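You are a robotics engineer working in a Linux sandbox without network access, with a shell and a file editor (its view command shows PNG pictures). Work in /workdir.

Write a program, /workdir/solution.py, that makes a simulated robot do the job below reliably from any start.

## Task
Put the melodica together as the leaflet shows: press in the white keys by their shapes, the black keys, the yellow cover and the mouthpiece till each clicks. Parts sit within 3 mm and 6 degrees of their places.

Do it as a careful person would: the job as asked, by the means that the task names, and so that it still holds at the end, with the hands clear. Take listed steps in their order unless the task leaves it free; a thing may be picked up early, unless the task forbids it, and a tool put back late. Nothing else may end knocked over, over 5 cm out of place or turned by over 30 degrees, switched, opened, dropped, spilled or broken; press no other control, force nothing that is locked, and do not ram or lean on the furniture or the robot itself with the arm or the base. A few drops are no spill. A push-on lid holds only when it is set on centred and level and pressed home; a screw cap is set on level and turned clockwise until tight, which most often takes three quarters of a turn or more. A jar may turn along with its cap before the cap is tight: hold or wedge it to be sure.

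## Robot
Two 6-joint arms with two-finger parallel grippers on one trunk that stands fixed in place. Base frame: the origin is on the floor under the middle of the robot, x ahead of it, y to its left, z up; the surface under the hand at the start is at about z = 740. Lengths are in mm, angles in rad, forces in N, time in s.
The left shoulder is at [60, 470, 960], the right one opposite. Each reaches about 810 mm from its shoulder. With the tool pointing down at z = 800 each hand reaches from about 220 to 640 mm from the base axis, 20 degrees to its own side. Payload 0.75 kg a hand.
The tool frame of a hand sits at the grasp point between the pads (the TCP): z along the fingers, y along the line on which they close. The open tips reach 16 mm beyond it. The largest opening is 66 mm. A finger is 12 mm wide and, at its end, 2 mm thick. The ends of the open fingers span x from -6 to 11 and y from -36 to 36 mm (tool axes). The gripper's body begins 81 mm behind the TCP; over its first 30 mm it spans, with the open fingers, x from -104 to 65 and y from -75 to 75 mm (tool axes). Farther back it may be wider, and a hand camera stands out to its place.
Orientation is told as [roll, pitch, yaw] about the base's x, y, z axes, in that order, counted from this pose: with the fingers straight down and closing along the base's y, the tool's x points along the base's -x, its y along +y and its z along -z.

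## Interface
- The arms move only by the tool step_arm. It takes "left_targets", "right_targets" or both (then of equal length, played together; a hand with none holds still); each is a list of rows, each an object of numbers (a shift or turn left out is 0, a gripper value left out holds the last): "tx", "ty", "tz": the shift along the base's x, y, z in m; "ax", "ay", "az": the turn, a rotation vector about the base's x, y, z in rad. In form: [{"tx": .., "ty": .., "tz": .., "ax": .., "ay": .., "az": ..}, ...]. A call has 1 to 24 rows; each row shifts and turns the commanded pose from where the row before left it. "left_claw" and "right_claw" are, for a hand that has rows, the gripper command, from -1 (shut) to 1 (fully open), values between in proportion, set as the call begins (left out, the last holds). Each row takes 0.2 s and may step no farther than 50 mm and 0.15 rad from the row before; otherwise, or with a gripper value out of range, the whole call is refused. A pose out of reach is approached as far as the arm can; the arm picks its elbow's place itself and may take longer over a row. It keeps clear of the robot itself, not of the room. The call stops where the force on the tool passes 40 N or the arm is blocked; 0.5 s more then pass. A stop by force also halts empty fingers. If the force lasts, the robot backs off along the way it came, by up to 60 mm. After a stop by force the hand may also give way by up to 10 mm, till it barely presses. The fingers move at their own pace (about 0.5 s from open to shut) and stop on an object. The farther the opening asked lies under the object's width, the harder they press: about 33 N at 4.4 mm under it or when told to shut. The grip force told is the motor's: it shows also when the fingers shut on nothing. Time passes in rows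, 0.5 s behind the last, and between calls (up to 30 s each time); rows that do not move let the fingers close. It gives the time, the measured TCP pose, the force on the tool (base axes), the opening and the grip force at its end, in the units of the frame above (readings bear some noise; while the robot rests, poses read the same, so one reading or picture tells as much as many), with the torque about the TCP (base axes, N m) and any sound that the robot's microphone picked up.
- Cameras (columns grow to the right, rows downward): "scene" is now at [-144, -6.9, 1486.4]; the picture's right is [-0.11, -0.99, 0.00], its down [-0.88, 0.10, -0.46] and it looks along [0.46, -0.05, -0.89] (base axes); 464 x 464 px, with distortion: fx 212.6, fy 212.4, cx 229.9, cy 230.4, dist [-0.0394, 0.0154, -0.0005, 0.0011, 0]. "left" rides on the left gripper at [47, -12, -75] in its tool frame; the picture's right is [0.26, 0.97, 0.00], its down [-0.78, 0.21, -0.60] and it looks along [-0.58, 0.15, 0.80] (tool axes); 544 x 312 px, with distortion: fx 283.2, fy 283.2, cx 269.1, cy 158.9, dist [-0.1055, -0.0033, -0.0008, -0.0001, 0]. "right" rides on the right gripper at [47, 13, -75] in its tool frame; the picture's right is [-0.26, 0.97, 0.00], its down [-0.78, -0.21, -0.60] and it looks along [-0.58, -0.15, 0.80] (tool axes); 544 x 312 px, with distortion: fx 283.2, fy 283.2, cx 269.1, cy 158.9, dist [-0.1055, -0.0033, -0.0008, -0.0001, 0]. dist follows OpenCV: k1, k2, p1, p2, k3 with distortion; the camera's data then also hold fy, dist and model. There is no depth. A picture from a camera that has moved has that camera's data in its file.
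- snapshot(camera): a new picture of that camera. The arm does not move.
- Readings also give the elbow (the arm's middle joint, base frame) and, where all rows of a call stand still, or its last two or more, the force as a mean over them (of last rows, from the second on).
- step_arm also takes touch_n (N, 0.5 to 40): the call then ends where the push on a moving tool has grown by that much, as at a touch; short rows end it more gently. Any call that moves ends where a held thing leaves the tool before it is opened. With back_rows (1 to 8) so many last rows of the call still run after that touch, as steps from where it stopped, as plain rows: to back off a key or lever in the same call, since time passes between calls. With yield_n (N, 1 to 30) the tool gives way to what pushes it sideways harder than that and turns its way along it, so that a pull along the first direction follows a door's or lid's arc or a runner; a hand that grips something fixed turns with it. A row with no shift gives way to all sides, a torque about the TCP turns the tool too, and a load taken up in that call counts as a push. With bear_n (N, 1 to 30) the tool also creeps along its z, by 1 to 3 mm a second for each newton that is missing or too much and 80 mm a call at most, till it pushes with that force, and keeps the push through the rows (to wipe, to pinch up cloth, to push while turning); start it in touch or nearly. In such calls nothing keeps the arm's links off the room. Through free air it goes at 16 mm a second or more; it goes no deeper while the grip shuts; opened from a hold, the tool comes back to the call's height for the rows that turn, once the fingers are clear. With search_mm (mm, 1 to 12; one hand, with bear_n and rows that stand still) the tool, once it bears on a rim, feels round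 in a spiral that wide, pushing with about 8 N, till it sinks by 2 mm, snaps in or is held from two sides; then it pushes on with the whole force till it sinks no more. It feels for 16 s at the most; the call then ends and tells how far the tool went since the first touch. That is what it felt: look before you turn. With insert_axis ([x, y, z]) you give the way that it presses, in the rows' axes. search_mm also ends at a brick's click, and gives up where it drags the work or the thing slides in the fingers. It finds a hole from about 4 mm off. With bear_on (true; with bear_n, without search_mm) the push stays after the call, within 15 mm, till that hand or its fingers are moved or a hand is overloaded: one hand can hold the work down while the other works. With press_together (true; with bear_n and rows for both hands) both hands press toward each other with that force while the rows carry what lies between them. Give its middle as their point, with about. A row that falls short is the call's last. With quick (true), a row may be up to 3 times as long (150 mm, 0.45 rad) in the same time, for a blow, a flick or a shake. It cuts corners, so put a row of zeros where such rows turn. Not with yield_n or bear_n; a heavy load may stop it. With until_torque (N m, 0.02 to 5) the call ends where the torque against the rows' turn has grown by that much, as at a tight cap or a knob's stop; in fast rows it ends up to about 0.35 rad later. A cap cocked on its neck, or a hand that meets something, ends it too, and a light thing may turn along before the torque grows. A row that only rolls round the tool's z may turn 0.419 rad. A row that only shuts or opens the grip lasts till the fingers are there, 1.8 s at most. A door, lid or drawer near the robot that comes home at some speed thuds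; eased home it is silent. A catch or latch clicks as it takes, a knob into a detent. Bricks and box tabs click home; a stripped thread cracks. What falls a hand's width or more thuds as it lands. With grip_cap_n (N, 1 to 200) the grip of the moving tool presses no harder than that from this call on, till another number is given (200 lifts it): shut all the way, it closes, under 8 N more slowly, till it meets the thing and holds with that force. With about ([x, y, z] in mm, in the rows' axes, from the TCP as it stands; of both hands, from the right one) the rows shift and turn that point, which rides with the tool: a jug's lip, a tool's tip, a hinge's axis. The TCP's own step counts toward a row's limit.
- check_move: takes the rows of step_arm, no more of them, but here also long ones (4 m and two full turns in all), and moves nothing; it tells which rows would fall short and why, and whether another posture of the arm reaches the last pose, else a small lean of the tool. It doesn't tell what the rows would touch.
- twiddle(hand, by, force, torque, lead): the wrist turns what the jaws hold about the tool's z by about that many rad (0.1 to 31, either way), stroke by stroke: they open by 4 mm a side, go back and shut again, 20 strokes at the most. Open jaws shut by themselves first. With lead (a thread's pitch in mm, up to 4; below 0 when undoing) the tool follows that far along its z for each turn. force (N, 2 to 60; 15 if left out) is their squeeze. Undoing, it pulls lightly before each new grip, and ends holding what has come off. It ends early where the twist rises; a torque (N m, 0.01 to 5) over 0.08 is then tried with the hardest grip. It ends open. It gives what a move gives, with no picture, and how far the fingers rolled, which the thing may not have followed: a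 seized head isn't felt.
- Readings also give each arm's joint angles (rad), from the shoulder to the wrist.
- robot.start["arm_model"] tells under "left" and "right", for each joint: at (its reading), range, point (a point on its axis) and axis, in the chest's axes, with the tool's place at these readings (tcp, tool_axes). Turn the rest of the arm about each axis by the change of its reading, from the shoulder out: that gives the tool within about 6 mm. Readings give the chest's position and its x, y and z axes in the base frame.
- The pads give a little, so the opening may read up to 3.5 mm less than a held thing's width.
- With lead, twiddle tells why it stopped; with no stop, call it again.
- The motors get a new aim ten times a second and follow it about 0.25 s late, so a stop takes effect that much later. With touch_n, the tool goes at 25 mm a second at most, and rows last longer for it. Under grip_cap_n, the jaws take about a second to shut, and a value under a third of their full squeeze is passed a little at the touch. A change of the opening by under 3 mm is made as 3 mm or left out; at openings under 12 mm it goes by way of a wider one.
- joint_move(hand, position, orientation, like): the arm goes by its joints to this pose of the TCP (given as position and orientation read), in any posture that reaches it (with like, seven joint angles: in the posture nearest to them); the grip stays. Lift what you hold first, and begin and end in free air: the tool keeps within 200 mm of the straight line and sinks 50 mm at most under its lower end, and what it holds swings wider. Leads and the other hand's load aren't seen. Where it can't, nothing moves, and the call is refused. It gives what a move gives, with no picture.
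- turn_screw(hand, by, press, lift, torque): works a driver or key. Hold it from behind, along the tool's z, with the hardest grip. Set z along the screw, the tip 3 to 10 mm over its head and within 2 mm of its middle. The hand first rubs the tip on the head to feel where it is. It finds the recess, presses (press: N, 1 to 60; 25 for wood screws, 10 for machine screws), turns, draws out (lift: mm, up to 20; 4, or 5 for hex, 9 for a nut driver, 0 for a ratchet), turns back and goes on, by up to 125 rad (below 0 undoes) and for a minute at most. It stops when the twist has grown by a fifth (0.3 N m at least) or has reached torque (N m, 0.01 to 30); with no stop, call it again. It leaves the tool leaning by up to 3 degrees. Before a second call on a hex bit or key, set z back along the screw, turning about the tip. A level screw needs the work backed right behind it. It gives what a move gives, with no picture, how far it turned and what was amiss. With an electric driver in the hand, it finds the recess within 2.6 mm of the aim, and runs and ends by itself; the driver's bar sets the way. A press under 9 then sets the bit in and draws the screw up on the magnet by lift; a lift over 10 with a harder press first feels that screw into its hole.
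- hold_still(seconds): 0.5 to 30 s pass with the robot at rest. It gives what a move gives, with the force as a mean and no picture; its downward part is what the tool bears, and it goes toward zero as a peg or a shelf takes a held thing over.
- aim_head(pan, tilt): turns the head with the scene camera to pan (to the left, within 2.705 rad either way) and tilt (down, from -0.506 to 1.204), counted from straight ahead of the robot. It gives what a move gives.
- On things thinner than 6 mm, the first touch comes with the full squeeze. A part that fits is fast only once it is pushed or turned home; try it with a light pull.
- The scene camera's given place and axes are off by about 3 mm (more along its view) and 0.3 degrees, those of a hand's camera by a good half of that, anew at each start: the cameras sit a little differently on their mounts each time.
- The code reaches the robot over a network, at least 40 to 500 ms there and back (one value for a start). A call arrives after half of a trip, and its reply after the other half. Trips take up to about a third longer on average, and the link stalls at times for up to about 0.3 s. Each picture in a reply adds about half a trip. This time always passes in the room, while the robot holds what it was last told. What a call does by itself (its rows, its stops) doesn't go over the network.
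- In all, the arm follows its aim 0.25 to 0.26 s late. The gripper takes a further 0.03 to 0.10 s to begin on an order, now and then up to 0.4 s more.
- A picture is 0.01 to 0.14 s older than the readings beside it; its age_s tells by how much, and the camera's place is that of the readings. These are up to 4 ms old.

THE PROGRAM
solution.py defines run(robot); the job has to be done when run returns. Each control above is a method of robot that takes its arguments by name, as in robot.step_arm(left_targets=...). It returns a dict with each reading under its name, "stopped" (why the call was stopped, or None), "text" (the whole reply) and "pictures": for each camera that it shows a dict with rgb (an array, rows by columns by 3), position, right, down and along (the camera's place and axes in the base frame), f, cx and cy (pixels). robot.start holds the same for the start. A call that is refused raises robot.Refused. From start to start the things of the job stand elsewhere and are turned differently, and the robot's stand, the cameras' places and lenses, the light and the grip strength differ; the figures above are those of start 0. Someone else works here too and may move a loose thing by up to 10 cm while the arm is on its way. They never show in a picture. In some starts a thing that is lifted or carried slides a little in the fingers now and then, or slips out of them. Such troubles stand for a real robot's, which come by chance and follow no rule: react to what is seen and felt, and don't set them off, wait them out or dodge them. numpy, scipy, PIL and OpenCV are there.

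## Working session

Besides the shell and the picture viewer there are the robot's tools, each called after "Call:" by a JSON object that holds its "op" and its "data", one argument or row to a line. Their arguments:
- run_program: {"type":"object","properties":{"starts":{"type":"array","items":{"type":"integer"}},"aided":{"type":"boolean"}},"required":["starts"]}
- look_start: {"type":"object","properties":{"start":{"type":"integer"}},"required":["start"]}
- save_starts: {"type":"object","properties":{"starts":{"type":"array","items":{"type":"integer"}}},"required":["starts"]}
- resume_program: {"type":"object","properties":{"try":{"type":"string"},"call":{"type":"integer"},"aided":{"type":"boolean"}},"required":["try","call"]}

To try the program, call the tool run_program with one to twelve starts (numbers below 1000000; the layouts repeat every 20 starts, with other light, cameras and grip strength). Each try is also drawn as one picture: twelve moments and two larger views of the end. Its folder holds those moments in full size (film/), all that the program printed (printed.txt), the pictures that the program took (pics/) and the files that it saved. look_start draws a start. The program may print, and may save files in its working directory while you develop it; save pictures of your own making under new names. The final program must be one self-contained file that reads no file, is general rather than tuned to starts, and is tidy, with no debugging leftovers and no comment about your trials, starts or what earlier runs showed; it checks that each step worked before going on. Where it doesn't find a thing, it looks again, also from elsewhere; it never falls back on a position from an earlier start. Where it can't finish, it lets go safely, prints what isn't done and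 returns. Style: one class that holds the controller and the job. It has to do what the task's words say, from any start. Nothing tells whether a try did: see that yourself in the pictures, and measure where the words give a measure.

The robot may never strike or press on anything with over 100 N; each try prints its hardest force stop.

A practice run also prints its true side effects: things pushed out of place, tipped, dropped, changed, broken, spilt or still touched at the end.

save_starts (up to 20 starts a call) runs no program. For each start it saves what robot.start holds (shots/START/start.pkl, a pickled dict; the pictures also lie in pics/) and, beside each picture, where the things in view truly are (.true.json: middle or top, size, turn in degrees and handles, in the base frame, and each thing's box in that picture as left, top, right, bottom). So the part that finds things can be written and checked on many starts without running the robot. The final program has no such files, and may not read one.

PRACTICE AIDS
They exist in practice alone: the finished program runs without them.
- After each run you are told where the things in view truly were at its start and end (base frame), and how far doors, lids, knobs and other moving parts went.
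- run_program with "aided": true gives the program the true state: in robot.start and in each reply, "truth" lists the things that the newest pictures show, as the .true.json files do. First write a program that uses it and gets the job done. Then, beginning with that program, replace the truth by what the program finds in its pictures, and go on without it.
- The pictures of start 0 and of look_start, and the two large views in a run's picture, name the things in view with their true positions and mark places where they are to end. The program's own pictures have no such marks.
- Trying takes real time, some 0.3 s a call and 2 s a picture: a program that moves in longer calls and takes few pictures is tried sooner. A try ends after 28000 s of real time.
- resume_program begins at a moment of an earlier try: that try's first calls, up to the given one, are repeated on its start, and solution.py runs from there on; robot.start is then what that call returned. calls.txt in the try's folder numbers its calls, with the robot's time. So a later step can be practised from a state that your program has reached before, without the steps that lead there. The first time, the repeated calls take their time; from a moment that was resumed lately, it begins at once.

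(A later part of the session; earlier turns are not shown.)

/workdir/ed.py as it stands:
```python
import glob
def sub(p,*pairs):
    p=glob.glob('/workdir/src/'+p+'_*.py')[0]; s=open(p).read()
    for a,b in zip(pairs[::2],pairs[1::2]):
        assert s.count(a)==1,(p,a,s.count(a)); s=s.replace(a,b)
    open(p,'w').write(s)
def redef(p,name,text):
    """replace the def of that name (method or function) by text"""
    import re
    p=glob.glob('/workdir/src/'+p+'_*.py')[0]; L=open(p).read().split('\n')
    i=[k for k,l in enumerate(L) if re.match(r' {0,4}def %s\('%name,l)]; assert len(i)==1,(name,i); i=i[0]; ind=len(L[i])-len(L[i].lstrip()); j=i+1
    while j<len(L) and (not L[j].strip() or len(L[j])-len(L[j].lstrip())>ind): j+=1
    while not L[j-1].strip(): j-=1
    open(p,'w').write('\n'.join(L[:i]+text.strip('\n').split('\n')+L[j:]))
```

```bash
cd /workdir; cp -r src /tmp/src_bak; (echo 'from ed import *'; sed -n '86,$p' /tmp/e.py | sed "1s/'p1'/'p2'/") > /tmp/e2.py; PYTHONPATH=. python /tmp/e2.py; wc -l src/*; cat src/p1_geometry.py src/p2_models.py
```

```text
   322 src/p1_geometry.py
   173 src/p2_models.py
   316 src/p3_vision.py
   242 src/p4_finding.py
   120 src/p4g_grasps.py
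   484 src/p5_controller.py
    99 src/p6_survey.py
   124 src/p7_planning.py
   180 src/p8_handling.py
   347 src/p9_fitting.py
  2407 total
"""Assemble the melodica with two arms, guided by model fits in the camera pictures.

Lengths are in mm and angles in rad; a pose is a 4 x 4 matrix. The body's frame
has x from the mouthpiece end along the keyboard, y toward the back wall and z
up from the table. Each part's frame lies parallel to it once the part is home.
"""
import collections
import contextlib
import functools
import itertools
from types import SimpleNamespace as Record

import cv2
import numpy as np
from scipy.linalg import block_diag
from scipy.sparse.csgraph import connected_components, dijkstra
from scipy.spatial import ConvexHull, cKDTree
from scipy.spatial.transform import Rotation

cv2.setNumThreads(1)
norm = np.linalg.norm
DEG = np.pi / 180
UP = np.array([0.0, 0.0, 1.0])
HANDS = ("left", "right")
OTHER = {"left": "right", "right": "left"}
SIDE = {"left": 1.0, "right": -1.0}


# ---------------------------------------------------------------- poses

def pose(shift=(0, 0, 0), turn=(0, 0, 0)):
    """A pose from a shift and a rotation vector or matrix."""
    turn = np.asarray(turn, float)
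    result = np.eye(4)
    result[:3, :3] = turn if turn.ndim == 2 else cv2.Rodrigues(turn)[0]
    result[:3, 3] = shift
    return result


def inverse(p):
    result = np.zeros_like(p)
    result[..., :3, :3] = np.swapaxes(p[..., :3, :3], -1, -2)
    result[..., :3, 3] = -np.einsum("...ji,...j->...i", p[..., :3, :3], p[..., :3, 3])
    result[..., 3, 3] = 1
    return result


def twist(p):
    """Shift and rotation vector of a pose, as six numbers."""
    r = p[:3, :3]
    sine = np.array([r[2, 1] - r[1, 2], r[0, 2] - r[2, 0], r[1, 0] - r[0, 1]]) / 2
    cosine = (np.trace(r) - 1) / 2
    if cosine < -0.9:
        return np.r_[p[:3, 3], Rotation.from_matrix(r).as_rotvec()]
    size = norm(sine) + 1e-15
    return np.r_[p[:3, 3], sine * np.arctan2(size, cosine) / size]


def untwist(six):
    return pose(six[:3], six[3:])


def carry(p, points):
    """Points given in the frame p, told in its parent frame."""
    return np.asarray(points, float) @ p[:3, :3].T + p[:3, 3]


def shifted(p, shift):
    """The pose moved along its parent's axes."""
    result = p.copy()
    result[..., :3, 3] += shift
    return result


def flat_pose(x, y, z, yaw):
    return pose((x, y, z), (0, 0, yaw))


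def yaw_of(p):
    return np.arctan2(p[1, 0], p[0, 0])


def blend(a, b, share):
    return a @ untwist(share * twist(inverse(a) @ b))


def apart(a, b):
    """Distance and angle between two poses."""
    six = twist(inverse(a) @ b)
    return norm(six[:3]), norm(six[3:])


def unit(v):
    return v / (norm(v, axis=-1, keepdims=True) + 1e-12)


def rotations(axis, angles):
    """Rotation matrices about a coordinate axis, for an array of angles."""
    angles = np.asarray(angles, float)
    result = np.zeros(angles.shape + (3, 3))
    i, j = (axis + 1) % 3, (axis + 2) % 3
    result[..., axis, axis] = 1
    result[..., i, i] = result[..., j, j] = np.cos(angles)
    result[..., j, i] = np.sin(angles)
    result[..., i, j] = -result[..., j, i]
    return result


def leaning(heading, lean, spin):
    """Poses whose z points down but for a lean toward some heading, for arrays of these angles."""
    result = np.tile(np.eye(4), (len(heading), 1, 1))
    result[:, :3, :3] = rotations(2, heading) @ rotations(0, np.pi - lean) @ rotations(2, spin)
    return result


def far_apart(points, count):
    """Indices of so many points that lie far from each other."""
    chosen = [0][:len(points)]
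    while len(chosen) < min(count, len(points)):
        chosen.append(norm(points[:, None] - points[chosen], axis=2).min(1).argmax())
    return chosen


FINGERS_DOWN = np.diag([-1.0, 1.0, -1.0])


def tool_pose(position, orientation=(0, 0, 0)):
    """A tool pose from a position and roll, pitch and yaw as the robot tells them."""
    return pose(position, Rotation.from_euler("xyz", orientation).as_matrix() @ FINGERS_DOWN)


# ---------------------------------------------------------------- arm kinematics

SHOULDER = {"left": np.array([60.0, 470.0, 960.0]), "right": np.array([60.0, -470.0, 960.0])}
UPPER_ARM, ELBOW_SKEW, FOREARM, HAND_LENGTH = 305.85, 0.19595, 300.0, 199.75
JOINT_LOW = np.array([-2.0, -1.2, 0.40, -2.9, 0.16, -2.92])
JOINT_HIGH = np.array([2.0, 1.19, 2.85, 2.9, 2.12, 2.92])


def forward(hand, q):
    """Tool pose, elbow and wrist for joint angles (any leading dimensions)."""
    q = np.asarray(q, float)
    swing = rotations(2, q[..., 0])
    fore = swing @ rotations(1, q[..., 1] + q[..., 2])
    elbow = SHOULDER[hand] + UPPER_ARM * (swing @ rotations(1, q[..., 1] + ELBOW_SKEW))[..., 2]
    wrist = elbow + FOREARM * fore[..., 2]
    tool = np.zeros(q.shape[:-1] + (4, 4))
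    tool[..., :3, :3] = (fore @ rotations(2, q[..., 3]) @ rotations(1, q[..., 4])
                         @ rotations(2, q[..., 5]))
    tool[..., :3, 3] = wrist + HAND_LENGTH * tool[..., :3, 2]
    tool[..., 3, 3] = 1
    return tool, elbow, wrist


def backward(hand, tool):
    """Joint angles for tool poses, elbow up and wrist bent down."""
    reach = tool[..., :3, 3] - HAND_LENGTH * tool[..., :3, 2] - SHOULDER[hand]
    q = np.zeros(tool.shape[:-2] + (6,))
    q[..., 0] = np.arctan2(reach[..., 1], reach[..., 0])
    cosine = ((reach ** 2).sum(-1) - UPPER_ARM ** 2 - FOREARM ** 2) / (2 * UPPER_ARM * FOREARM)
    bend = np.arccos(np.clip(cosine, -1, 1))
    q[..., 1] = (np.arctan2(norm(reach[..., :2], axis=-1), reach[..., 2]) - ELBOW_SKEW
                 - np.arctan2(FOREARM * np.sin(bend), UPPER_ARM + FOREARM * np.cos(bend)))
    q[..., 2] = bend + ELBOW_SKEW
    fore = rotations(2, q[..., 0]) @ rotations(1, q[..., 1] + q[..., 2])
    rest = np.swapaxes(fore, -1, -2) @ tool[..., :3, :3]
    q[..., 3] = np.arctan2(rest[..., 1, 2], rest[..., 0, 2])
    q[..., 4] = np.arccos(np.clip(rest[..., 2, 2], -1, 1))
    q[..., 5] = np.arctan2(rest[..., 2, 1], -rest[..., 2, 0])
    return q


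def joint_room(q):
    """How far the joints are from their nearest limit; below zero out of reach."""
    return np.minimum(q - JOINT_LOW, JOINT_HIGH - q).min(-1)


def weight_torque(q):
    """About what the arm's own weight asks of each joint, in N m."""
    fore = q[..., 1] + q[..., 2]
    s, c = np.sin(fore), np.cos(fore)
    s4, c4, s5, c5 = np.sin(q[..., 3]), np.cos(q[..., 3]), np.sin(q[..., 4]), np.cos(q[..., 4])
    torque = np.zeros_like(q)
    torque[..., 2] = 3.4 * s + 0.74 * (s * c5 + c * c4 * s5)
    torque[..., 1] = 6.1 * np.sin(q[..., 1] + ELBOW_SKEW) + torque[..., 2]
    torque[..., 3] = -0.74 * s * s4 * s5
    torque[..., 4] = 0.74 * (c * s5 + s * c4 * c5)
    return torque


# ---------------------------------------------------------------- solids

def solid(points):
    """The convex hull of points: its corners, face planes and edges."""
    points = np.asarray(points, float)
    hull = ConvexHull(points)
    edges, faces = [], []
    for i, (simplex, neighbours) in enumerate(zip(hull.simplices, hull.neighbors)):
        for k, j in enumerate(neighbours):
            if j > i and hull.equations[i, :3] @ hull.equations[j, :3] < 0.99999:
                edges.append(points[np.delete(simplex, k)])
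                faces.append(hull.equations[[i, j], :3])
    planes = np.unique(hull.equations.round(5) + 0.0, axis=0)
    return Record(corners=points[hull.vertices], planes=planes,
                  edges=np.array(edges), faces=np.array(faces))


def corners_of(xs, ys, zs):
    return np.array(list(itertools.product(xs, ys, zs)), float)


def box(xs, ys, zs):
    return solid(corners_of(xs, ys, zs))


def ring(centre, axis, radius, count=12):
    """Points on a circle or ellipse round a coordinate axis."""
    angles = np.arange(count) * 2 * np.pi / count
    first, second = np.broadcast_to(radius, 2)
    points = np.tile(np.asarray(centre, float), (count, 1))
    points[:, (axis + 1) % 3] += first * np.cos(angles)
    points[:, (axis + 2) % 3] += second * np.sin(angles)
    return points


def placed(one, p):
    """A solid carried to a pose, without its edges."""
    normals = one.planes[:, :3] @ p[:3, :3].T
    return Record(corners=carry(p, one.corners),
                  planes=np.c_[normals, one.planes[:, 3] - normals @ p[:3, 3]])


def outside(one, points):
    """How far points lie outside a solid at least; below zero within it."""
    return (points @ one.planes[:, :3].T + one.planes[:, 3]).max(-1)


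def skin(solids, step):
    """Points about a step apart on the solids' surfaces, their corners among them."""
    points = [one.corners for one in solids]
    count = sum(map(len, points))
    for one in solids:
        for triangle in one.corners[ConvexHull(one.corners).simplices]:
            cuts = int(2 * np.ptp(triangle, axis=0).max() / step) + 1
            a, b = np.nonzero(np.add.outer(np.arange(cuts + 1), np.arange(cuts + 1)) <= cuts)
            points.append(np.c_[a, b, cuts - a - b] @ triangle / cuts)
    points = np.vstack(points)
    return points[np.union1d(np.arange(count), np.unique(np.round(points / step), axis=0, return_index=True)[1])]


def room(poses, points, solids, most):
    """For each pose of a set of points, how near they come to the solids, up to most mm."""
    poses = np.asarray(poses, np.float32).reshape(-1, 4, 4)
    result = np.full(len(poses), float(most))
    points = np.c_[points, np.ones(len(points))].astype(np.float32)
    for chunk in np.array_split(np.arange(len(poses)), len(poses) * len(points) // 100000 + 1):
        if not len(chunk):
            continue
        cloud = np.array([(poses[chunk, axis] @ points.T).ravel() for axis in range(3)])
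        gaps = np.full(cloud.shape[1], most, np.float32)
        first, last = cloud.min(1), cloud.max(1)
        for one in solids:
            low, high = one.corners.min(0) - most, one.corners.max(0) + most
            if (low < last).all() and (high > first).all():
                near = np.flatnonzero((cloud[2] > float(low[2])) & (cloud[2] < float(high[2])))
                for axis in (0, 1):
                    near = near[(cloud[axis, near] > low[axis]) & (cloud[axis, near] < high[axis])]
                gaps[near] = np.minimum(gaps[near], (one.planes[:, :3] @ cloud[:, near] + one.planes[:, 3:]).max(0))
        result[chunk] = gaps.reshape(len(chunk), -1).min(1)
    return result


def hidden(points, eye, solids, grow=-0.05):
    """Which points one of the solids hides from the eye."""
    result = np.zeros(len(points), bool)
    for one in solids:
        near = points @ one.planes[:, :3].T + one.planes[:, 3] - grow
        far = one.planes[:, :3] @ eye + one.planes[:, 3] - grow
        slope = near - far
        crossing = near / np.where(np.abs(slope) < 1e-9, 1e-9, slope)
        enter = np.where(slope > -1e-9, crossing, 0).max(1)
        leave = np.where(slope <= -1e-9, crossing, 1).min(1)
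        result |= np.maximum(enter, 0) < np.minimum(leave, 1)
    return result


PLAIN, LIGHT, DARK, YELLOW = range(4)


def shape_of(solids, step, tone=PLAIN):
    """A union of solids with points strung along its outer edges; the tone tells how these show."""
    rows = []
    for one in solids:
        for (a, b), faces in zip(one.edges, one.faces):
            count = max(1, int(round(norm(b - a) / step)))
            along = unit(b - a)
            across = unit(np.cross(faces, along))
            across *= -np.sign((across * faces[::-1]).sum(1))[:, None]
            offsets = one.corners - a
            across *= np.where(np.abs(offsets @ faces.T) < 0.01, offsets @ across.T, 0).max(0)[:, None]
            points = a + np.outer((np.arange(count) + 0.5) / count, b - a)
            for other in solids:
                if other is not one:
                    points = points[outside(other, points) > 0.06]
            rows += [np.r_[point, along, faces.ravel(), across.ravel()] for point in points]
    rows = np.array(rows)
    faces = rows[:, 6:12].reshape(-1, 2, 3)
    corners = np.vstack([one.corners for one in solids])
    return Record(solids=solids, points=rows[:, :3], along=rows[:, 3:6], faces=faces,
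                  across=rows[:, 12:].reshape(-1, 2, 3), corners=corners,
                  sharp=(faces[:, 0] * faces[:, 1]).sum(1) < 0.3, tone=np.full(len(rows), tone))


def joined(members):
    """One shape made of several, each given with its pose."""
    fields = {name: np.concatenate([carry(p, getattr(shape, name)) for shape, p in members])
              for name in ("points", "corners")}
    for name in ("along", "faces", "across"):
        fields[name] = np.concatenate([getattr(shape, name) @ p[:3, :3].T for shape, p in members])
    for name in ("sharp", "tone"):
        fields[name] = np.concatenate([getattr(shape, name) for shape, _ in members])
    return Record(solids=[placed(one, p) for shape, p in members for one in shape.solids], **fields)


# ---------------------------------------------------------------- the gripper

TIP = np.array([3.45, 0.0, 15.4])
FULL_OPENING, PAD_GIVE = 66.0, 1.0


@functools.lru_cache(200)
def finger_blades(opening):
    half = opening / 2
    return [solid(np.vstack([corners_of((-1.3, 8.2), s * (half + np.array([0.1, 1.56])), [15.4]),
                             corners_of((-20.4, 18.5), s * (half + np.array([5.3, 25.0])), [-37.15])]))
            for s in (1, -1)]


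@functools.lru_cache(200)
def finger_solids(opening):
    half = opening / 2
    knuckle = [(-20.4, -37), (18.5, -37), (25.5, -45), (27.5, -51), (24, -58), (17, -74), (-21, -74), (-28, -55)]
    return finger_blades(opening) + [
        solid([(x, s * (half + y), z) for x, z in knuckle for y in (5.3, 26.5)]) for s in (1, -1)]


@functools.lru_cache(None)
def palm_solids(hand):
    camera_y = -13 * SIDE[hand]
    housing = [(-121, -121), (-108, -95), (-98, -95), (-58, -113), (-38, -116), (-38, -136), (-78, -141)]
    return [box((-22, 18), (-77, 77), (-99, -72)),
            solid(np.vstack([corners_of((-41, 33), (-25, 25), (-102, -88)),
                             corners_of((-22, 18), (-77, 77), (-99, -88))])),
            box((17, 63), (camera_y - 12, camera_y + 12), (-95, -71)),
            box((-41, 16), (-26, 26), (-136, -98)),
            solid([(x, y, z) for x, z in housing for y in (-26, 26)]),
            solid(np.vstack([ring((0, 0, z), 2, 45, 8) for z in (-228, -130)]))]


def hand_solids(hand, opening):
    return finger_solids(opening) + palm_solids(hand)


@functools.lru_cache(None)
def hand_points(hand, opening, fine):
    """Points all over a gripper's fingertips, and over the rest of it."""
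    points = skin(hand_solids(hand, opening), 11 if fine else 24)
    if fine:
        blades = skin(finger_blades(opening), 2.5)
        pads = corners_of((-3, 0, 3, 6, 9.7), np.array([1, -1]) * (opening / 2 + 1.5), (11, 16))
        points = np.vstack([points, blades[blades[:, 2] > -8], pads])
    return points[points[:, 2] > -20], points[points[:, 2] <= -20]


def arm_solids(hand, q, opening):
    tool, elbow, wrist = forward(hand, q)
    forearm = pose(elbow, rotations(2, q[0]) @ rotations(1, q[1] + q[2]))
    return [placed(FOREARM_SOLID, forearm)] + [placed(one, tool) for one in hand_solids(hand, opening)]


OUTLINE = solid(np.vstack([one.corners for one in hand_solids("left", 30)])).corners
FOREARM_RADIUS = 45.0
FOREARM_SOLID = solid(np.vstack([ring((0, 0, z), 2, FOREARM_RADIUS, 8) for z in (-40, FOREARM)]))
TRUNK = [box((-300, 177), (-610, 610), (772, 834))] + [
    solid(np.vstack([ring((*SHOULDER[hand][:2], z), 2, 85, 8) for z in (830, 1010)])) for hand in HANDS]


# ---------------------------------------------------------------- the melodica

PITCH = 21.5
PLATE_Z, BODY_Z, PEG_LENGTH, HOLE_RADIUS = 24.5, 36.5, 9.0, 2.7
WHITE_ORDER = ("L", "M", "R", "L", "M", "M", "R", "L", "M", "R")
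TAIL = {"L": (-10.15, 4.7), "M": (-4.7, 4.7), "R": (-4.7, 10.15)}
WHITE_X, WHITE_Y = PITCH * (np.arange(10) - 4.5), -6.5
BLACK_X, BLACK_Y = PITCH * np.array([-4.0, -3, -1, 0, 1, 3, 4]), 16.6
COVER_Y = 49.5
PEGS = {kind: [(0, -36), (np.mean(TAIL[kind]), 36)] for kind in TAIL}
PEGS.update(black=[(0, -22.0), (0, 24.0)], cover=[(-119, 0), (119, 0)])
KEY_SEATS = ([(kind, pose((x, WHITE_Y, PLATE_Z))) for kind, x in zip(WHITE_ORDER, WHITE_X)]
             + [("black", pose((x, BLACK_Y, PLATE_Z))) for x in BLACK_X])
HOLES = np.array([carry(seat, (*peg, 0)) for kind, seat in KEY_SEATS for peg in PEGS[kind]])


def peg_solids(kind):
    return [solid(np.vstack([ring((*peg, z), 2, radius) for z, radius in ((0, 2.5), (-6.5, 2.5), (-PEG_LENGTH, 1))]))
            for peg in PEGS[kind]]


def white_solids(kind):
    return [box((-10.15, 10.15), (-56, -11.1), (0, 12)), box(TAIL[kind], (-11.1, 56), (0, 12))] + peg_solids(kind)


def black_solids():
    ridge = np.vstack([corners_of((-4.5, 4.5), (-32.8, 15.4), [11.8]), corners_of((-4.3, 4.3), (-27.7, 15.4), [20.6])])
    return [box((-4.5, 4.5), (-32.8, 32.7), (0, 11.8)), solid(ridge)] + peg_solids("black")


def mouthpiece_solids():
    profiles = (((0, 5.6), (12.5, 5.6), (14, 4.6)), ((0, 10), (-14, 10), (-20.5, 8.6)),
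                ((-20.5, 8.6), (-45.5, 7.1), (-48, 4.8)))
    return [solid(np.vstack([ring((x, 0, 0), 0, radius, 16) for x, radius in profile])) for profile in profiles]


def cover_solids():
    return [solid(np.vstack([corners_of((-134, 134), (-16, 16), (1, 7)),
                             corners_of((-133, 133), (-15, 15), (0, 8))]))] + peg_solids("cover")


def rack_solids(length, width, rails, height):
    return [box((-length / 2, length / 2), (-width / 2, width / 2), (0, 5))] + [
        box((side * x - 3, side * x + 3), (-width / 2, width / 2), (5, height)) for x in rails for side in (1, -1)]


def hole_rims(centres):
    """The rims of holes in a level face, as a shape."""
    outward = np.tile(ring((0, 0, 0), 2, 1, 8), (len(centres), 1))
    points, up = np.repeat(centres, 8, 0) + HOLE_RADIUS * outward, np.tile(UP, (len(outward), 1))
    return Record(solids=[], points=points, corners=points, along=np.cross(up, outward),
                  faces=np.stack([up, -outward], 1), across=9 * np.stack([outward, -up], 1),
                  sharp=np.ones(len(points), bool), tone=np.full(len(points), LIGHT))


BODY = shape_of([box((side * 108.5, side * 135), (-65, 66.5), (0, BODY_Z)) for side in (1, -1)]
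                + [box((-108.5, 108.5), (50.5, 66.5), (0, BODY_Z)),
                   box((-108.5, 108.5), (-64.6, 50.5), (0, PLATE_Z))], 4)
SHAPES = {kind: shape_of(white_solids(kind), 2.5, LIGHT) for kind in TAIL}
SHAPES.update(black=shape_of(black_solids(), 1.8, DARK), cover=shape_of(cover_solids(), 3, YELLOW),
              mouthpiece=shape_of(mouthpiece_solids(), 2, LIGHT))
WHITE_RACK = shape_of(rack_solids(264, 220, (46, 94), 17), 6)
BLACK_RACK = shape_of(rack_solids(170, 180, (36, 60), 17), 6)
LEAFLET_LEAN = pose(turn=(0, 0.55, 0))
LEAFLET = solid(np.vstack([carry(LEAFLET_LEAN, corners_of((-3, 6), (-215, 215), (0, 307))),
                           corners_of([170], (-215, 215), [0])]))
STANDS = {"cover": [box((side * 80, side * 90), (-23, 23), (-14, 0)) for side in (1, -1)],
          "mouthpiece": [box((-49, 11), (-18, 18), (-16, -10)), box((-22, 8), (-16.5, 16.5), (-16, -4))]}
SOCKET = pose((-135, -18.2, 20.1))
CENTRES = {kind: np.array([0.0, 0, 6]) for kind in SHAPES} | {"black": np.array([0.0, 0, 9]), "mouthpiece": np.array([-17.0, 0, 0])}
JOB = KEY_SEATS + [("cover", pose((0, COVER_Y, BODY_Z))), ("mouthpiece", SOCKET)]
RIMS = hole_rims(np.vstack([HOLES, [(x, COVER_Y, BODY_Z) for x, _ in PEGS["cover"]]]))
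# The turns that leave a part as it is, and the way that it goes into its seat.
SYMMETRY = {kind: np.eye(4)[None] for kind in SHAPES} | {
    "cover": np.array([np.eye(4), pose(turn=np.pi * UP)]),
    "mouthpiece": np.array([pose(turn=(turn * DEG, 0, 0)) for turn in range(0, 360, 20)])}
INWARD = {kind: -UP for kind in SHAPES} | {"mouthpiece": np.array([1.0, 0, 0])}
LENGTHWISE = {kind: 1 for kind in SHAPES} | {"cover": 0, "mouthpiece": 0}
# How far from home a part stands at the mouth of its seat, and when it is started so that it stays.
MOUTH = {kind: PEG_LENGTH for kind in SHAPES} | {"mouthpiece": 14.0}
STARTED = 7.5
PRESS_SPOTS = {kind: np.array([0.0, -17, 12]) for kind in TAIL} | {"black": 21 * UP, "cover": 8 * UP}
NAMES = {kind: "white key" for kind in TAIL} | {"black": "black key", "cover": "cover", "mouthpiece": "mouthpiece"}


@functools.lru_cache(None)
def shaded(kind, ends_only=False):
    """A part's shape as it shows in a hand's shadow, or just those edges that run across its length."""
    shape = SHAPES[kind]
    keep = (np.abs(shape.along[:, LENGTHWISE[kind]]) < 0.7) | (not ends_only)
    edges = {name: getattr(shape, name)[keep] for name in ("points", "along", "faces", "across", "sharp")}
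    return Record(**vars(shape) | edges | {"tone": np.where(shape.tone == LIGHT, PLAIN, shape.tone)[keep]})


@functools.lru_cache(2)
def assembled(count):
    """The body with the first so many parts in it, as one shape."""
    whole = joined([(BODY, np.eye(4)), (RIMS, np.eye(4))] + [(SHAPES[kind], seat) for kind, seat in JOB[:count]])
    whole.solids = [one for one in whole.solids if np.ptp(one.corners, axis=0).max() > PEG_LENGTH + 1]
    return whole


def misfit(kind, p):
    """How far out of its seat a part is at the most, and how far beside it, from its pose in the seat's frame."""
    marks = np.array([(14, 0, 0), (-10, 0, 0)] if kind == "mouthpiece" else [(*peg, -4) for peg in PEGS[kind]])
    gaps = carry(p, marks) - marks
    out = -gaps @ INWARD[kind]
    return out.max(), norm(gaps + np.outer(out, INWARD[kind]), axis=1).max()
```

```bash
cd /workdir; cat src/p3_vision.py
```

```text
# ---------------------------------------------------------------- cameras

def camera_pose(picture):
    axes = np.array([picture["right"], picture["down"], picture["along"]], float).T
    return pose(picture["position"], Rotation.from_matrix(axes).as_matrix())


def lens_of(picture):
    """fx, fy, cx, cy and the distortion's k1, k2, p1, p2."""
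    return np.r_[picture["f"], picture.get("fy", picture["f"]), picture["cx"], picture["cy"],
                 np.asarray(picture.get("dist", np.zeros(5)), float)[:4]]


def project(lens, points):
    """Pixels of points given in the camera's frame; those out of its field land far off."""
    fx, fy, cx, cy, k1, k2, p1, p2 = lens
    depth = np.maximum(points[..., 2], 2.0)
    x, y = points[..., 0] / depth, points[..., 1] / depth
    r2 = np.minimum(x * x + y * y, 2.4)
    radial = 1 + k1 * r2 + k2 * r2 * r2
    near = r2 < 2.4
    return np.stack([fx * (x * radial + near * (2 * p1 * x * y + p2 * (r2 + 2 * x * x))) + cx,
                     fy * (y * radial + near * (p1 * (r2 + 2 * y * y) + 2 * p2 * x * y)) + cy], -1)


def pixels_of(view, points):
    return project(view.lens, carry(inverse(view.pose), points))


def rays_of(lens, pixels):
    matrix = np.array([[lens[0], 0, lens[2]], [0, lens[1], lens[3]], [0, 0, 1]])
    flat = cv2.undistortPointsIter(np.asarray(pixels, float).reshape(-1, 1, 2), matrix,
                                   lens[4:].copy(), None, None, (3, 30, 1e-9)).reshape(-1, 2)
    return np.c_[flat, np.ones(len(flat))]


def on_level(view, pixels, z):
    """Where the rays through pixels meet the level z."""
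    rays = rays_of(view.lens, pixels) @ view.pose[:3, :3].T
    eye = view.pose[:3, 3]
    return eye + rays * ((z - eye[2]) / np.minimum(rays[:, 2:], -1e-3))


def sample(image, pixels):
    """An 8-bit image's values, from 0 to 1, at pixels of any array shape."""
    flat = np.asarray(pixels, np.float32).reshape(-1, 2)
    count = len(flat)
    grid = np.vstack([flat, np.zeros((256 - count % 256, 2), np.float32)]).reshape(-1, 256, 2)
    values = cv2.remap(image, grid, None, cv2.INTER_LINEAR) / np.float32(255)
    return values.reshape((-1,) + image.shape[2:])[:count].reshape(pixels.shape[:-1] + image.shape[2:])


def view_of(picture, gain, lens, p, screens):
    """A colour-balanced picture with its camera, and a mask of the pixels that no screen covers."""
    view = Record(rgb=np.clip(picture["rgb"] * gain + 0.5, 0, 255).astype(np.uint8), lens=lens, pose=p)
    view.clear = np.zeros(view.rgb.shape[:2], np.uint8)
    view.clear[2:-2, 2:-2] = 255 - 255 * grown(silhouette(view, screens), 3)[2:-2, 2:-2]
    return view


def silhouette(view, solids, p=None):
    """Mask of the pixels that solids cover when they stand at the pose p."""
    relative = inverse(view.pose) if p is None else inverse(view.pose) @ p
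    mask = np.zeros(view.rgb.shape[:2], np.uint8)
    share = np.linspace(0, 1, 6)[:-1, None, None]
    for one in solids:
        corners = carry(relative, one.corners)
        front, back = corners[corners[:, 2] >= 4], corners[corners[:, 2] < 4]
        if not len(front):
            continue
        cut = (front[:, None, 2:] - 4) / (front[:, None, 2:] - back[None, :, 2:])
        front = np.vstack([front, (front[:, None] + cut * (back[None] - front[:, None])).reshape(-1, 3)])
        hull = cv2.convexHull((front[:, :2] / front[:, 2:]).astype(np.float32))[:, 0]
        rim = (hull + share * (np.roll(hull, -1, 0) - hull)).transpose(1, 0, 2).reshape(-1, 2)
        rim = project(view.lens, 10 * np.c_[rim, np.ones(len(rim))])
        cv2.fillPoly(mask, [np.round(np.clip(rim, -3e4, 3e4) * 16).astype(np.int32)], 1, shift=4)
    return mask


def without(view, solids):
    """The view with these solids masked, too."""
    return Record(**vars(view) | {"clear": view.clear * (1 - grown(silhouette(view, solids), 2))})


def grown(mask, radius):
    return cv2.dilate(mask.astype(np.uint8), disc(radius))


def disc(radius):
    return cv2.getStructuringElement(cv2.MORPH_ELLIPSE, (2 * radius + 1, 2 * radius + 1))


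def pixel_slopes(lens, relative, points):
    """Pixels of a thing's points, and how they move with a shift along each of its axes."""
    seen = carry(relative, points)
    pixels = project(lens, seen)
    moved = project(lens, seen[:, None] + 0.01 * relative[:3, :3].T)
    return pixels, (moved - pixels[:, None]) / 0.01


# ---------------------------------------------------------------- edge fitting

def visible_edges(view, shape, p, screens=()):
    """The shape's edge points that the view should show, with their pixels and normals; dark on dark does not."""
    relative = inverse(view.pose) @ p
    eye = inverse(relative)[:3, 3]
    facing = np.einsum("nfk,nk->nf", shape.faces, eye - shape.points) > 0
    outline = facing[:, 0] != facing[:, 1]
    index = np.flatnonzero(outline | ((shape.tone <= LIGHT) & shape.sharp & facing.all(1)))
    seen = carry(relative, shape.points[index])
    index = index[(seen[:, 2] > 15) & (sample(view.clear, project(view.lens, seen)) > 0.99)]
    behind = (shape.tone[index] == DARK)[:, None] * (shape.points[index] - eye)
    index = index[~hidden(shape.points[index] + behind, eye, shape.solids)]
    if len(screens):
        index = index[~hidden(carry(p, shape.points[index]), view.pose[:3, 3], screens, 0.6)]
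    points = shape.points[index]
    pixels, slopes = pixel_slopes(view.lens, relative, points)
    tangent = unit(np.einsum("nk,nkc->nc", shape.along[index], slopes))
    normal = tangent[:, ::-1] * [1, -1]
    widths = np.einsum("nfk,nkc,nc->nf", shape.across[index], slopes, normal)
    rise = np.where(facing[index], shape.faces[index] @ p[2, :3], -2)
    normal = normal * np.where(widths[np.arange(len(index)), rise.argmax(1)] > 0, -1, 1)[:, None]
    return Record(points=points, pixels=pixels, normal=normal, tangent=tangent,
                  slope=np.einsum("nkc,nc->nk", slopes, normal), tone=shape.tone[index],
                  lit=rise.max(1) > 0.75, sharp=shape.sharp[index],
                  width=np.where(facing[index], np.abs(widths), 99).min(1))


def edge_offsets(view, edges, reach):
    """How far along its normal each edge lies in the picture, and how plain it is there."""
    steps = np.arange(-np.ceil(reach) - 1, np.ceil(reach) + 1.1, 0.5)
    line = edges.pixels[:, None] + steps[:, None] * edges.normal[:, None]
    beside = np.array([-1.2, 0, 1.2])[:, None, None, None] * edges.tangent[:, None]
    profile = sample(view.rgb, line + beside).mean(0)
    yellow = profile[edges.tone == YELLOW]
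    yellow = np.clip((yellow[..., :2].min(-1) - 1.3 * yellow[..., 2]) / (yellow[..., 1] + 0.25), 0, 0.45)
    profile[edges.tone == YELLOW] = np.maximum.accumulate(yellow[:, ::-1, None], 1)[:, ::-1]
    change = profile[:, 2:] - profile[:, :-2]
    brighter, tone = change.sum(-1) > 0, edges.tone[:, None]
    strength = 1e-6 + norm(change, axis=-1) * np.where(
        tone == DARK, brighter * np.clip(0.3 / (profile[:, :-2].max(-1) + 0.02), 0.4, 1.6),
        ~((tone == LIGHT) & brighter & edges.lit[:, None]))
    strength = strength * (sample(view.clear, line[:, 1:-1]) > 0.5)
    before, middle, after = strength[:, :-2], strength[:, 1:-1], strength[:, 2:]
    peak = (middle >= before) & (middle > after) & (before > 0) & (after > 0) & (middle > 0.025)
    merit = peak * np.sqrt(middle) * np.exp(-0.7 * (steps[2:-2] / reach) ** 2)
    best = np.arange(len(merit)), merit.argmax(1)
    bend = np.minimum(before[best] - 2 * middle[best] + after[best], -1e-6)
    offset = steps[2:-2][best[1]] + np.clip(0.25 * (before[best] - after[best]) / bend, -0.3, 0.3)
    return offset, middle[best] * peak[best]


def edge_equations(view, shape, p, reach, screens=()):
    """One equation in the pose's twist for each visible edge point, with its weight."""
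    edges = visible_edges(view, shape, p, screens)
    offset, strength = edge_offsets(view, edges, reach)
    weight = np.clip(strength / 0.12, 0, 1)
    weight *= np.where((edges.tone <= LIGHT) & edges.sharp & (edges.width < 2.5), np.where(edges.lit, 0.5, 0.05), 1)
    weight *= np.where((edges.tone == LIGHT) & ~edges.lit & (reach > 3), 0.3, 1)
    return Record(rows=np.c_[edges.slope, np.cross(edges.points, edges.slope)], offset=offset,
                  weight=weight, edges=edges)


def stiffness(shift, turn):
    """Information matrix of a pose that is known to so many mm and degrees."""
    return np.diag(np.r_[np.broadcast_to(shift, 3), np.broadcast_to(turn, 3) * DEG] ** -2.0)


def seen_from(information, frame):
    """A pose's information matrix, given in the axes of a frame on the thing, in the thing's own axes."""
    back = inverse(frame)
    change = block_diag(back[:3, :3], back[:3, :3])
    change[:3, 3:] = np.cross(back[:3, 3], back[:3, :3].T).T
    return change.T @ information @ change


def fit_edges(views, shape, start, prior, reaches=(8, 5, 3, 2, 2), screens=(), mean=None):
    """Refine a shape's pose so that its edges lie on those in the views.

    The prior, an information matrix in the shape's axes, pulls toward mean
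    (the start if left out). The result's share tells how much of the visible
    outline was found where the pose has it. Each of several views may be off
    by a pixel or so against the others.
    """
    p, mean = start, start if mean is None else mean
    information, count, share = prior, 0, 0.0
    for reach in reaches:
        found = [edge_equations(view, shape, p, reach, screens) for view in views]
        rows, offset, weight = (np.concatenate([getattr(one, name) for one in found])
                                for name in ("rows", "offset", "weight"))
        count = len(offset)
        if count < 8:
            return Record(pose=p, share=0.0, count=count, information=prior)
        rows = np.hstack([rows, block_diag(*[one.edges.normal for one in found])])
        known = block_diag(prior, np.eye(2 * len(views)) * (6 if len(views) > 1 else 1e6))
        drift = np.r_[twist(inverse(mean) @ p), np.zeros(2 * len(views))]
        step = np.zeros(len(drift))
        for scale in np.maximum(reach * np.array([0.6, 0.4, 0.25, 0.2]), 0.4):
            trust = weight / (1 + ((offset - rows @ step) / scale) ** 2) ** 2 / max(scale, 0.6) ** 2
            information = known + rows.T @ (rows * trust[:, None])
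            step = np.linalg.solve(information, rows.T @ (trust * offset) - known @ drift)
        p = p @ untwist(step[:6])
        share = np.mean((weight > 0) * np.exp(-0.5 * ((offset - rows @ step) / 0.9) ** 2))
    return Record(pose=p, share=share, count=count, information=information[:6, :6])


def end_evidence(views, kind, p, screens):
    """How well a part's ends, shoulders and pegs show where the pose has them."""
    total = 0.0
    for view in views:
        found = edge_equations(view, shaded(kind, True), p, 3, screens)
        slope = np.abs(found.edges.slope[:, LENGTHWISE[kind]])
        hit = np.sqrt(found.weight) * np.exp(-0.5 * found.offset ** 2 / (0.6 ** 2 + (0.4 * slope) ** 2))
        total += np.minimum(slope / 0.8, 1) @ (hit - 0.15)
    return total


def fit_part(views, kind, expected, prior, screens=(), other_starts=()):
    """A part's pose from near by. Its long edges fit wherever it lies along them, so that is
    searched by itself; the result's lead tells how clearly the place beats all others."""
    def fit_from(start):
        return max((fit_edges(views, shaded(kind), start, prior, reaches, screens)
                    for reaches in ((12, 8, 5, 3, 2), (5, 3, 2))), key=lambda fit: fit.share)

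    first = best = fit_from(expected)
    for start in other_starts:
        if best.share > 0.7:
            break
        fit = fit_from(start)
        if fit.share > max(first.share + 0.12, best.share) and fit.count > 0.6 * first.count:
            best = fit
    axis, shifts = np.eye(3)[LENGTHWISE[kind]], np.arange(-22, 23) * 0.7
    moved = shifts - (inverse(best.pose) @ expected)[:3, 3] @ axis
    scores = np.array([end_evidence(views, kind, best.pose @ pose(shift * axis), screens) for shift in shifts])
    scores += 2.5 * np.exp(-0.5 * (moved / 2.5) ** 2)
    shift = shifts[scores.argmax()]
    if abs(shift) > 1:
        best = fit_edges(views, shaded(kind), best.pose @ pose(shift * axis), prior, (3, 2, 2), screens)
    best.lead = scores.max() - scores[np.abs(shifts - shift) > 2.5].max()
    return best


# ---------------------------------------------------------------- the hole plate

def dark_spots(view):
    """Centres of the small dark spots that lie on an even, pale ground."""
    grey = view.rgb.mean(2)
    ground = cv2.morphologyEx(cv2.GaussianBlur(grey, (0, 0), 1), cv2.MORPH_CLOSE, np.ones((27, 27)))
    count, labels, stats, _ = cv2.connectedComponentsWithStats((grey < 0.66 * ground).astype(np.uint8))
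    height, width = grey.shape
    spots = []
    for i in range(1, count):
        x, y, w, h, area = stats[i]
        if (not 3 <= area <= 500 or max(w, h) > 3 * min(w, h) or area < 0.45 * w * h
                or min(x, y, width - x - w, height - y - h) < 4):
            continue
        window = np.s_[y - 4:y + h + 4, x - 4:x + w + 4]
        inner = grown(labels[window] == i, 2) > 0
        rim = (grown(inner, 1) > 0) & ~inner
        level = np.median(grey[window][rim])
        colour = view.rgb[window][rim].mean(0)
        if grey[window][rim].min() < 0.72 * level or level < 0.3 or np.ptp(colour) > 0.27 * colour.max():
            continue
        weight = np.clip((0.87 - grey[window] / level) / 0.45, 0, 1) * inner
        if weight.sum() > 0.8:
            rows, columns = np.mgrid[window]
            spots.append([(weight * columns).sum() / weight.sum(), (weight * rows).sum() / weight.sum()])
    return np.array(spots).reshape(-1, 2)


def fit_points(lens, relative, points, pixels):
    """Refine a thing's pose in the camera's frame from its points' pixels."""
    information = np.eye(6)
    for _ in range(4):
        seen, slopes = pixel_slopes(lens, relative, points)
        slopes = slopes.transpose(0, 2, 1)
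        rows = np.concatenate([slopes, np.cross(points[:, None], slopes)], -1).reshape(-1, 6)
        information = rows.T @ rows + stiffness(60, 15)
        relative = relative @ untwist(np.linalg.solve(information, rows.T @ (pixels - seen).ravel()))
    return relative, information


def match_holes(view, spots, body, slack):
    """Tell which holes the spots are, when the body is known to within slack mm."""
    if len(spots) < 9:
        return None
    local = carry(inverse(body), on_level(view, spots, body[2, 3] + PLATE_Z))
    near = (np.abs(local[:, 0]) < 115 + slack) & (np.abs(local[:, 1]) < 55 + slack)
    spots, local = spots[near], local[near, :2]
    if len(spots) < 9:
        return None
    tree = cKDTree(HOLES[:, :2])
    guesses = []
    for anchor in np.argsort(norm(local - np.median(local, 0), axis=1))[:2]:
        for hole in tree.query_ball_point(local[anchor], slack):
            tries = []
            for turn, scale in itertools.product(np.linspace(-0.15, 0.15, 9), (0.92, 1, 1.08)):
                moved = scale * (local - local[anchor]) @ rotations(2, turn)[:2, :2] + HOLES[hole, :2]
                gap, index = tree.query(moved)
                tries.append((np.exp(-gap ** 2 / 14).sum(), gap < 4, index))
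            guesses.append(max(tries, key=lambda one: one[0]))
    best = None
    for _, good, index in sorted(guesses, key=lambda one: -one[0])[:8]:
        relative = inverse(view.pose) @ body
        for limit in (4.0, 2.5, 1.5, 0.8):
            if good.sum() < 6:
                break
            relative, _ = fit_points(view.lens, relative, HOLES[index[good]], spots[good])
            gap, index = cKDTree(project(view.lens, carry(relative, HOLES))).query(spots)
            good = gap < limit
        else:
            if good.sum() >= max(9, 0.75 * len(spots)) and (best is None or good.sum() > len(best.pixels)):
                best = Record(q=view.q, relative=relative, points=HOLES[index[good]], pixels=spots[good])
    return best
```

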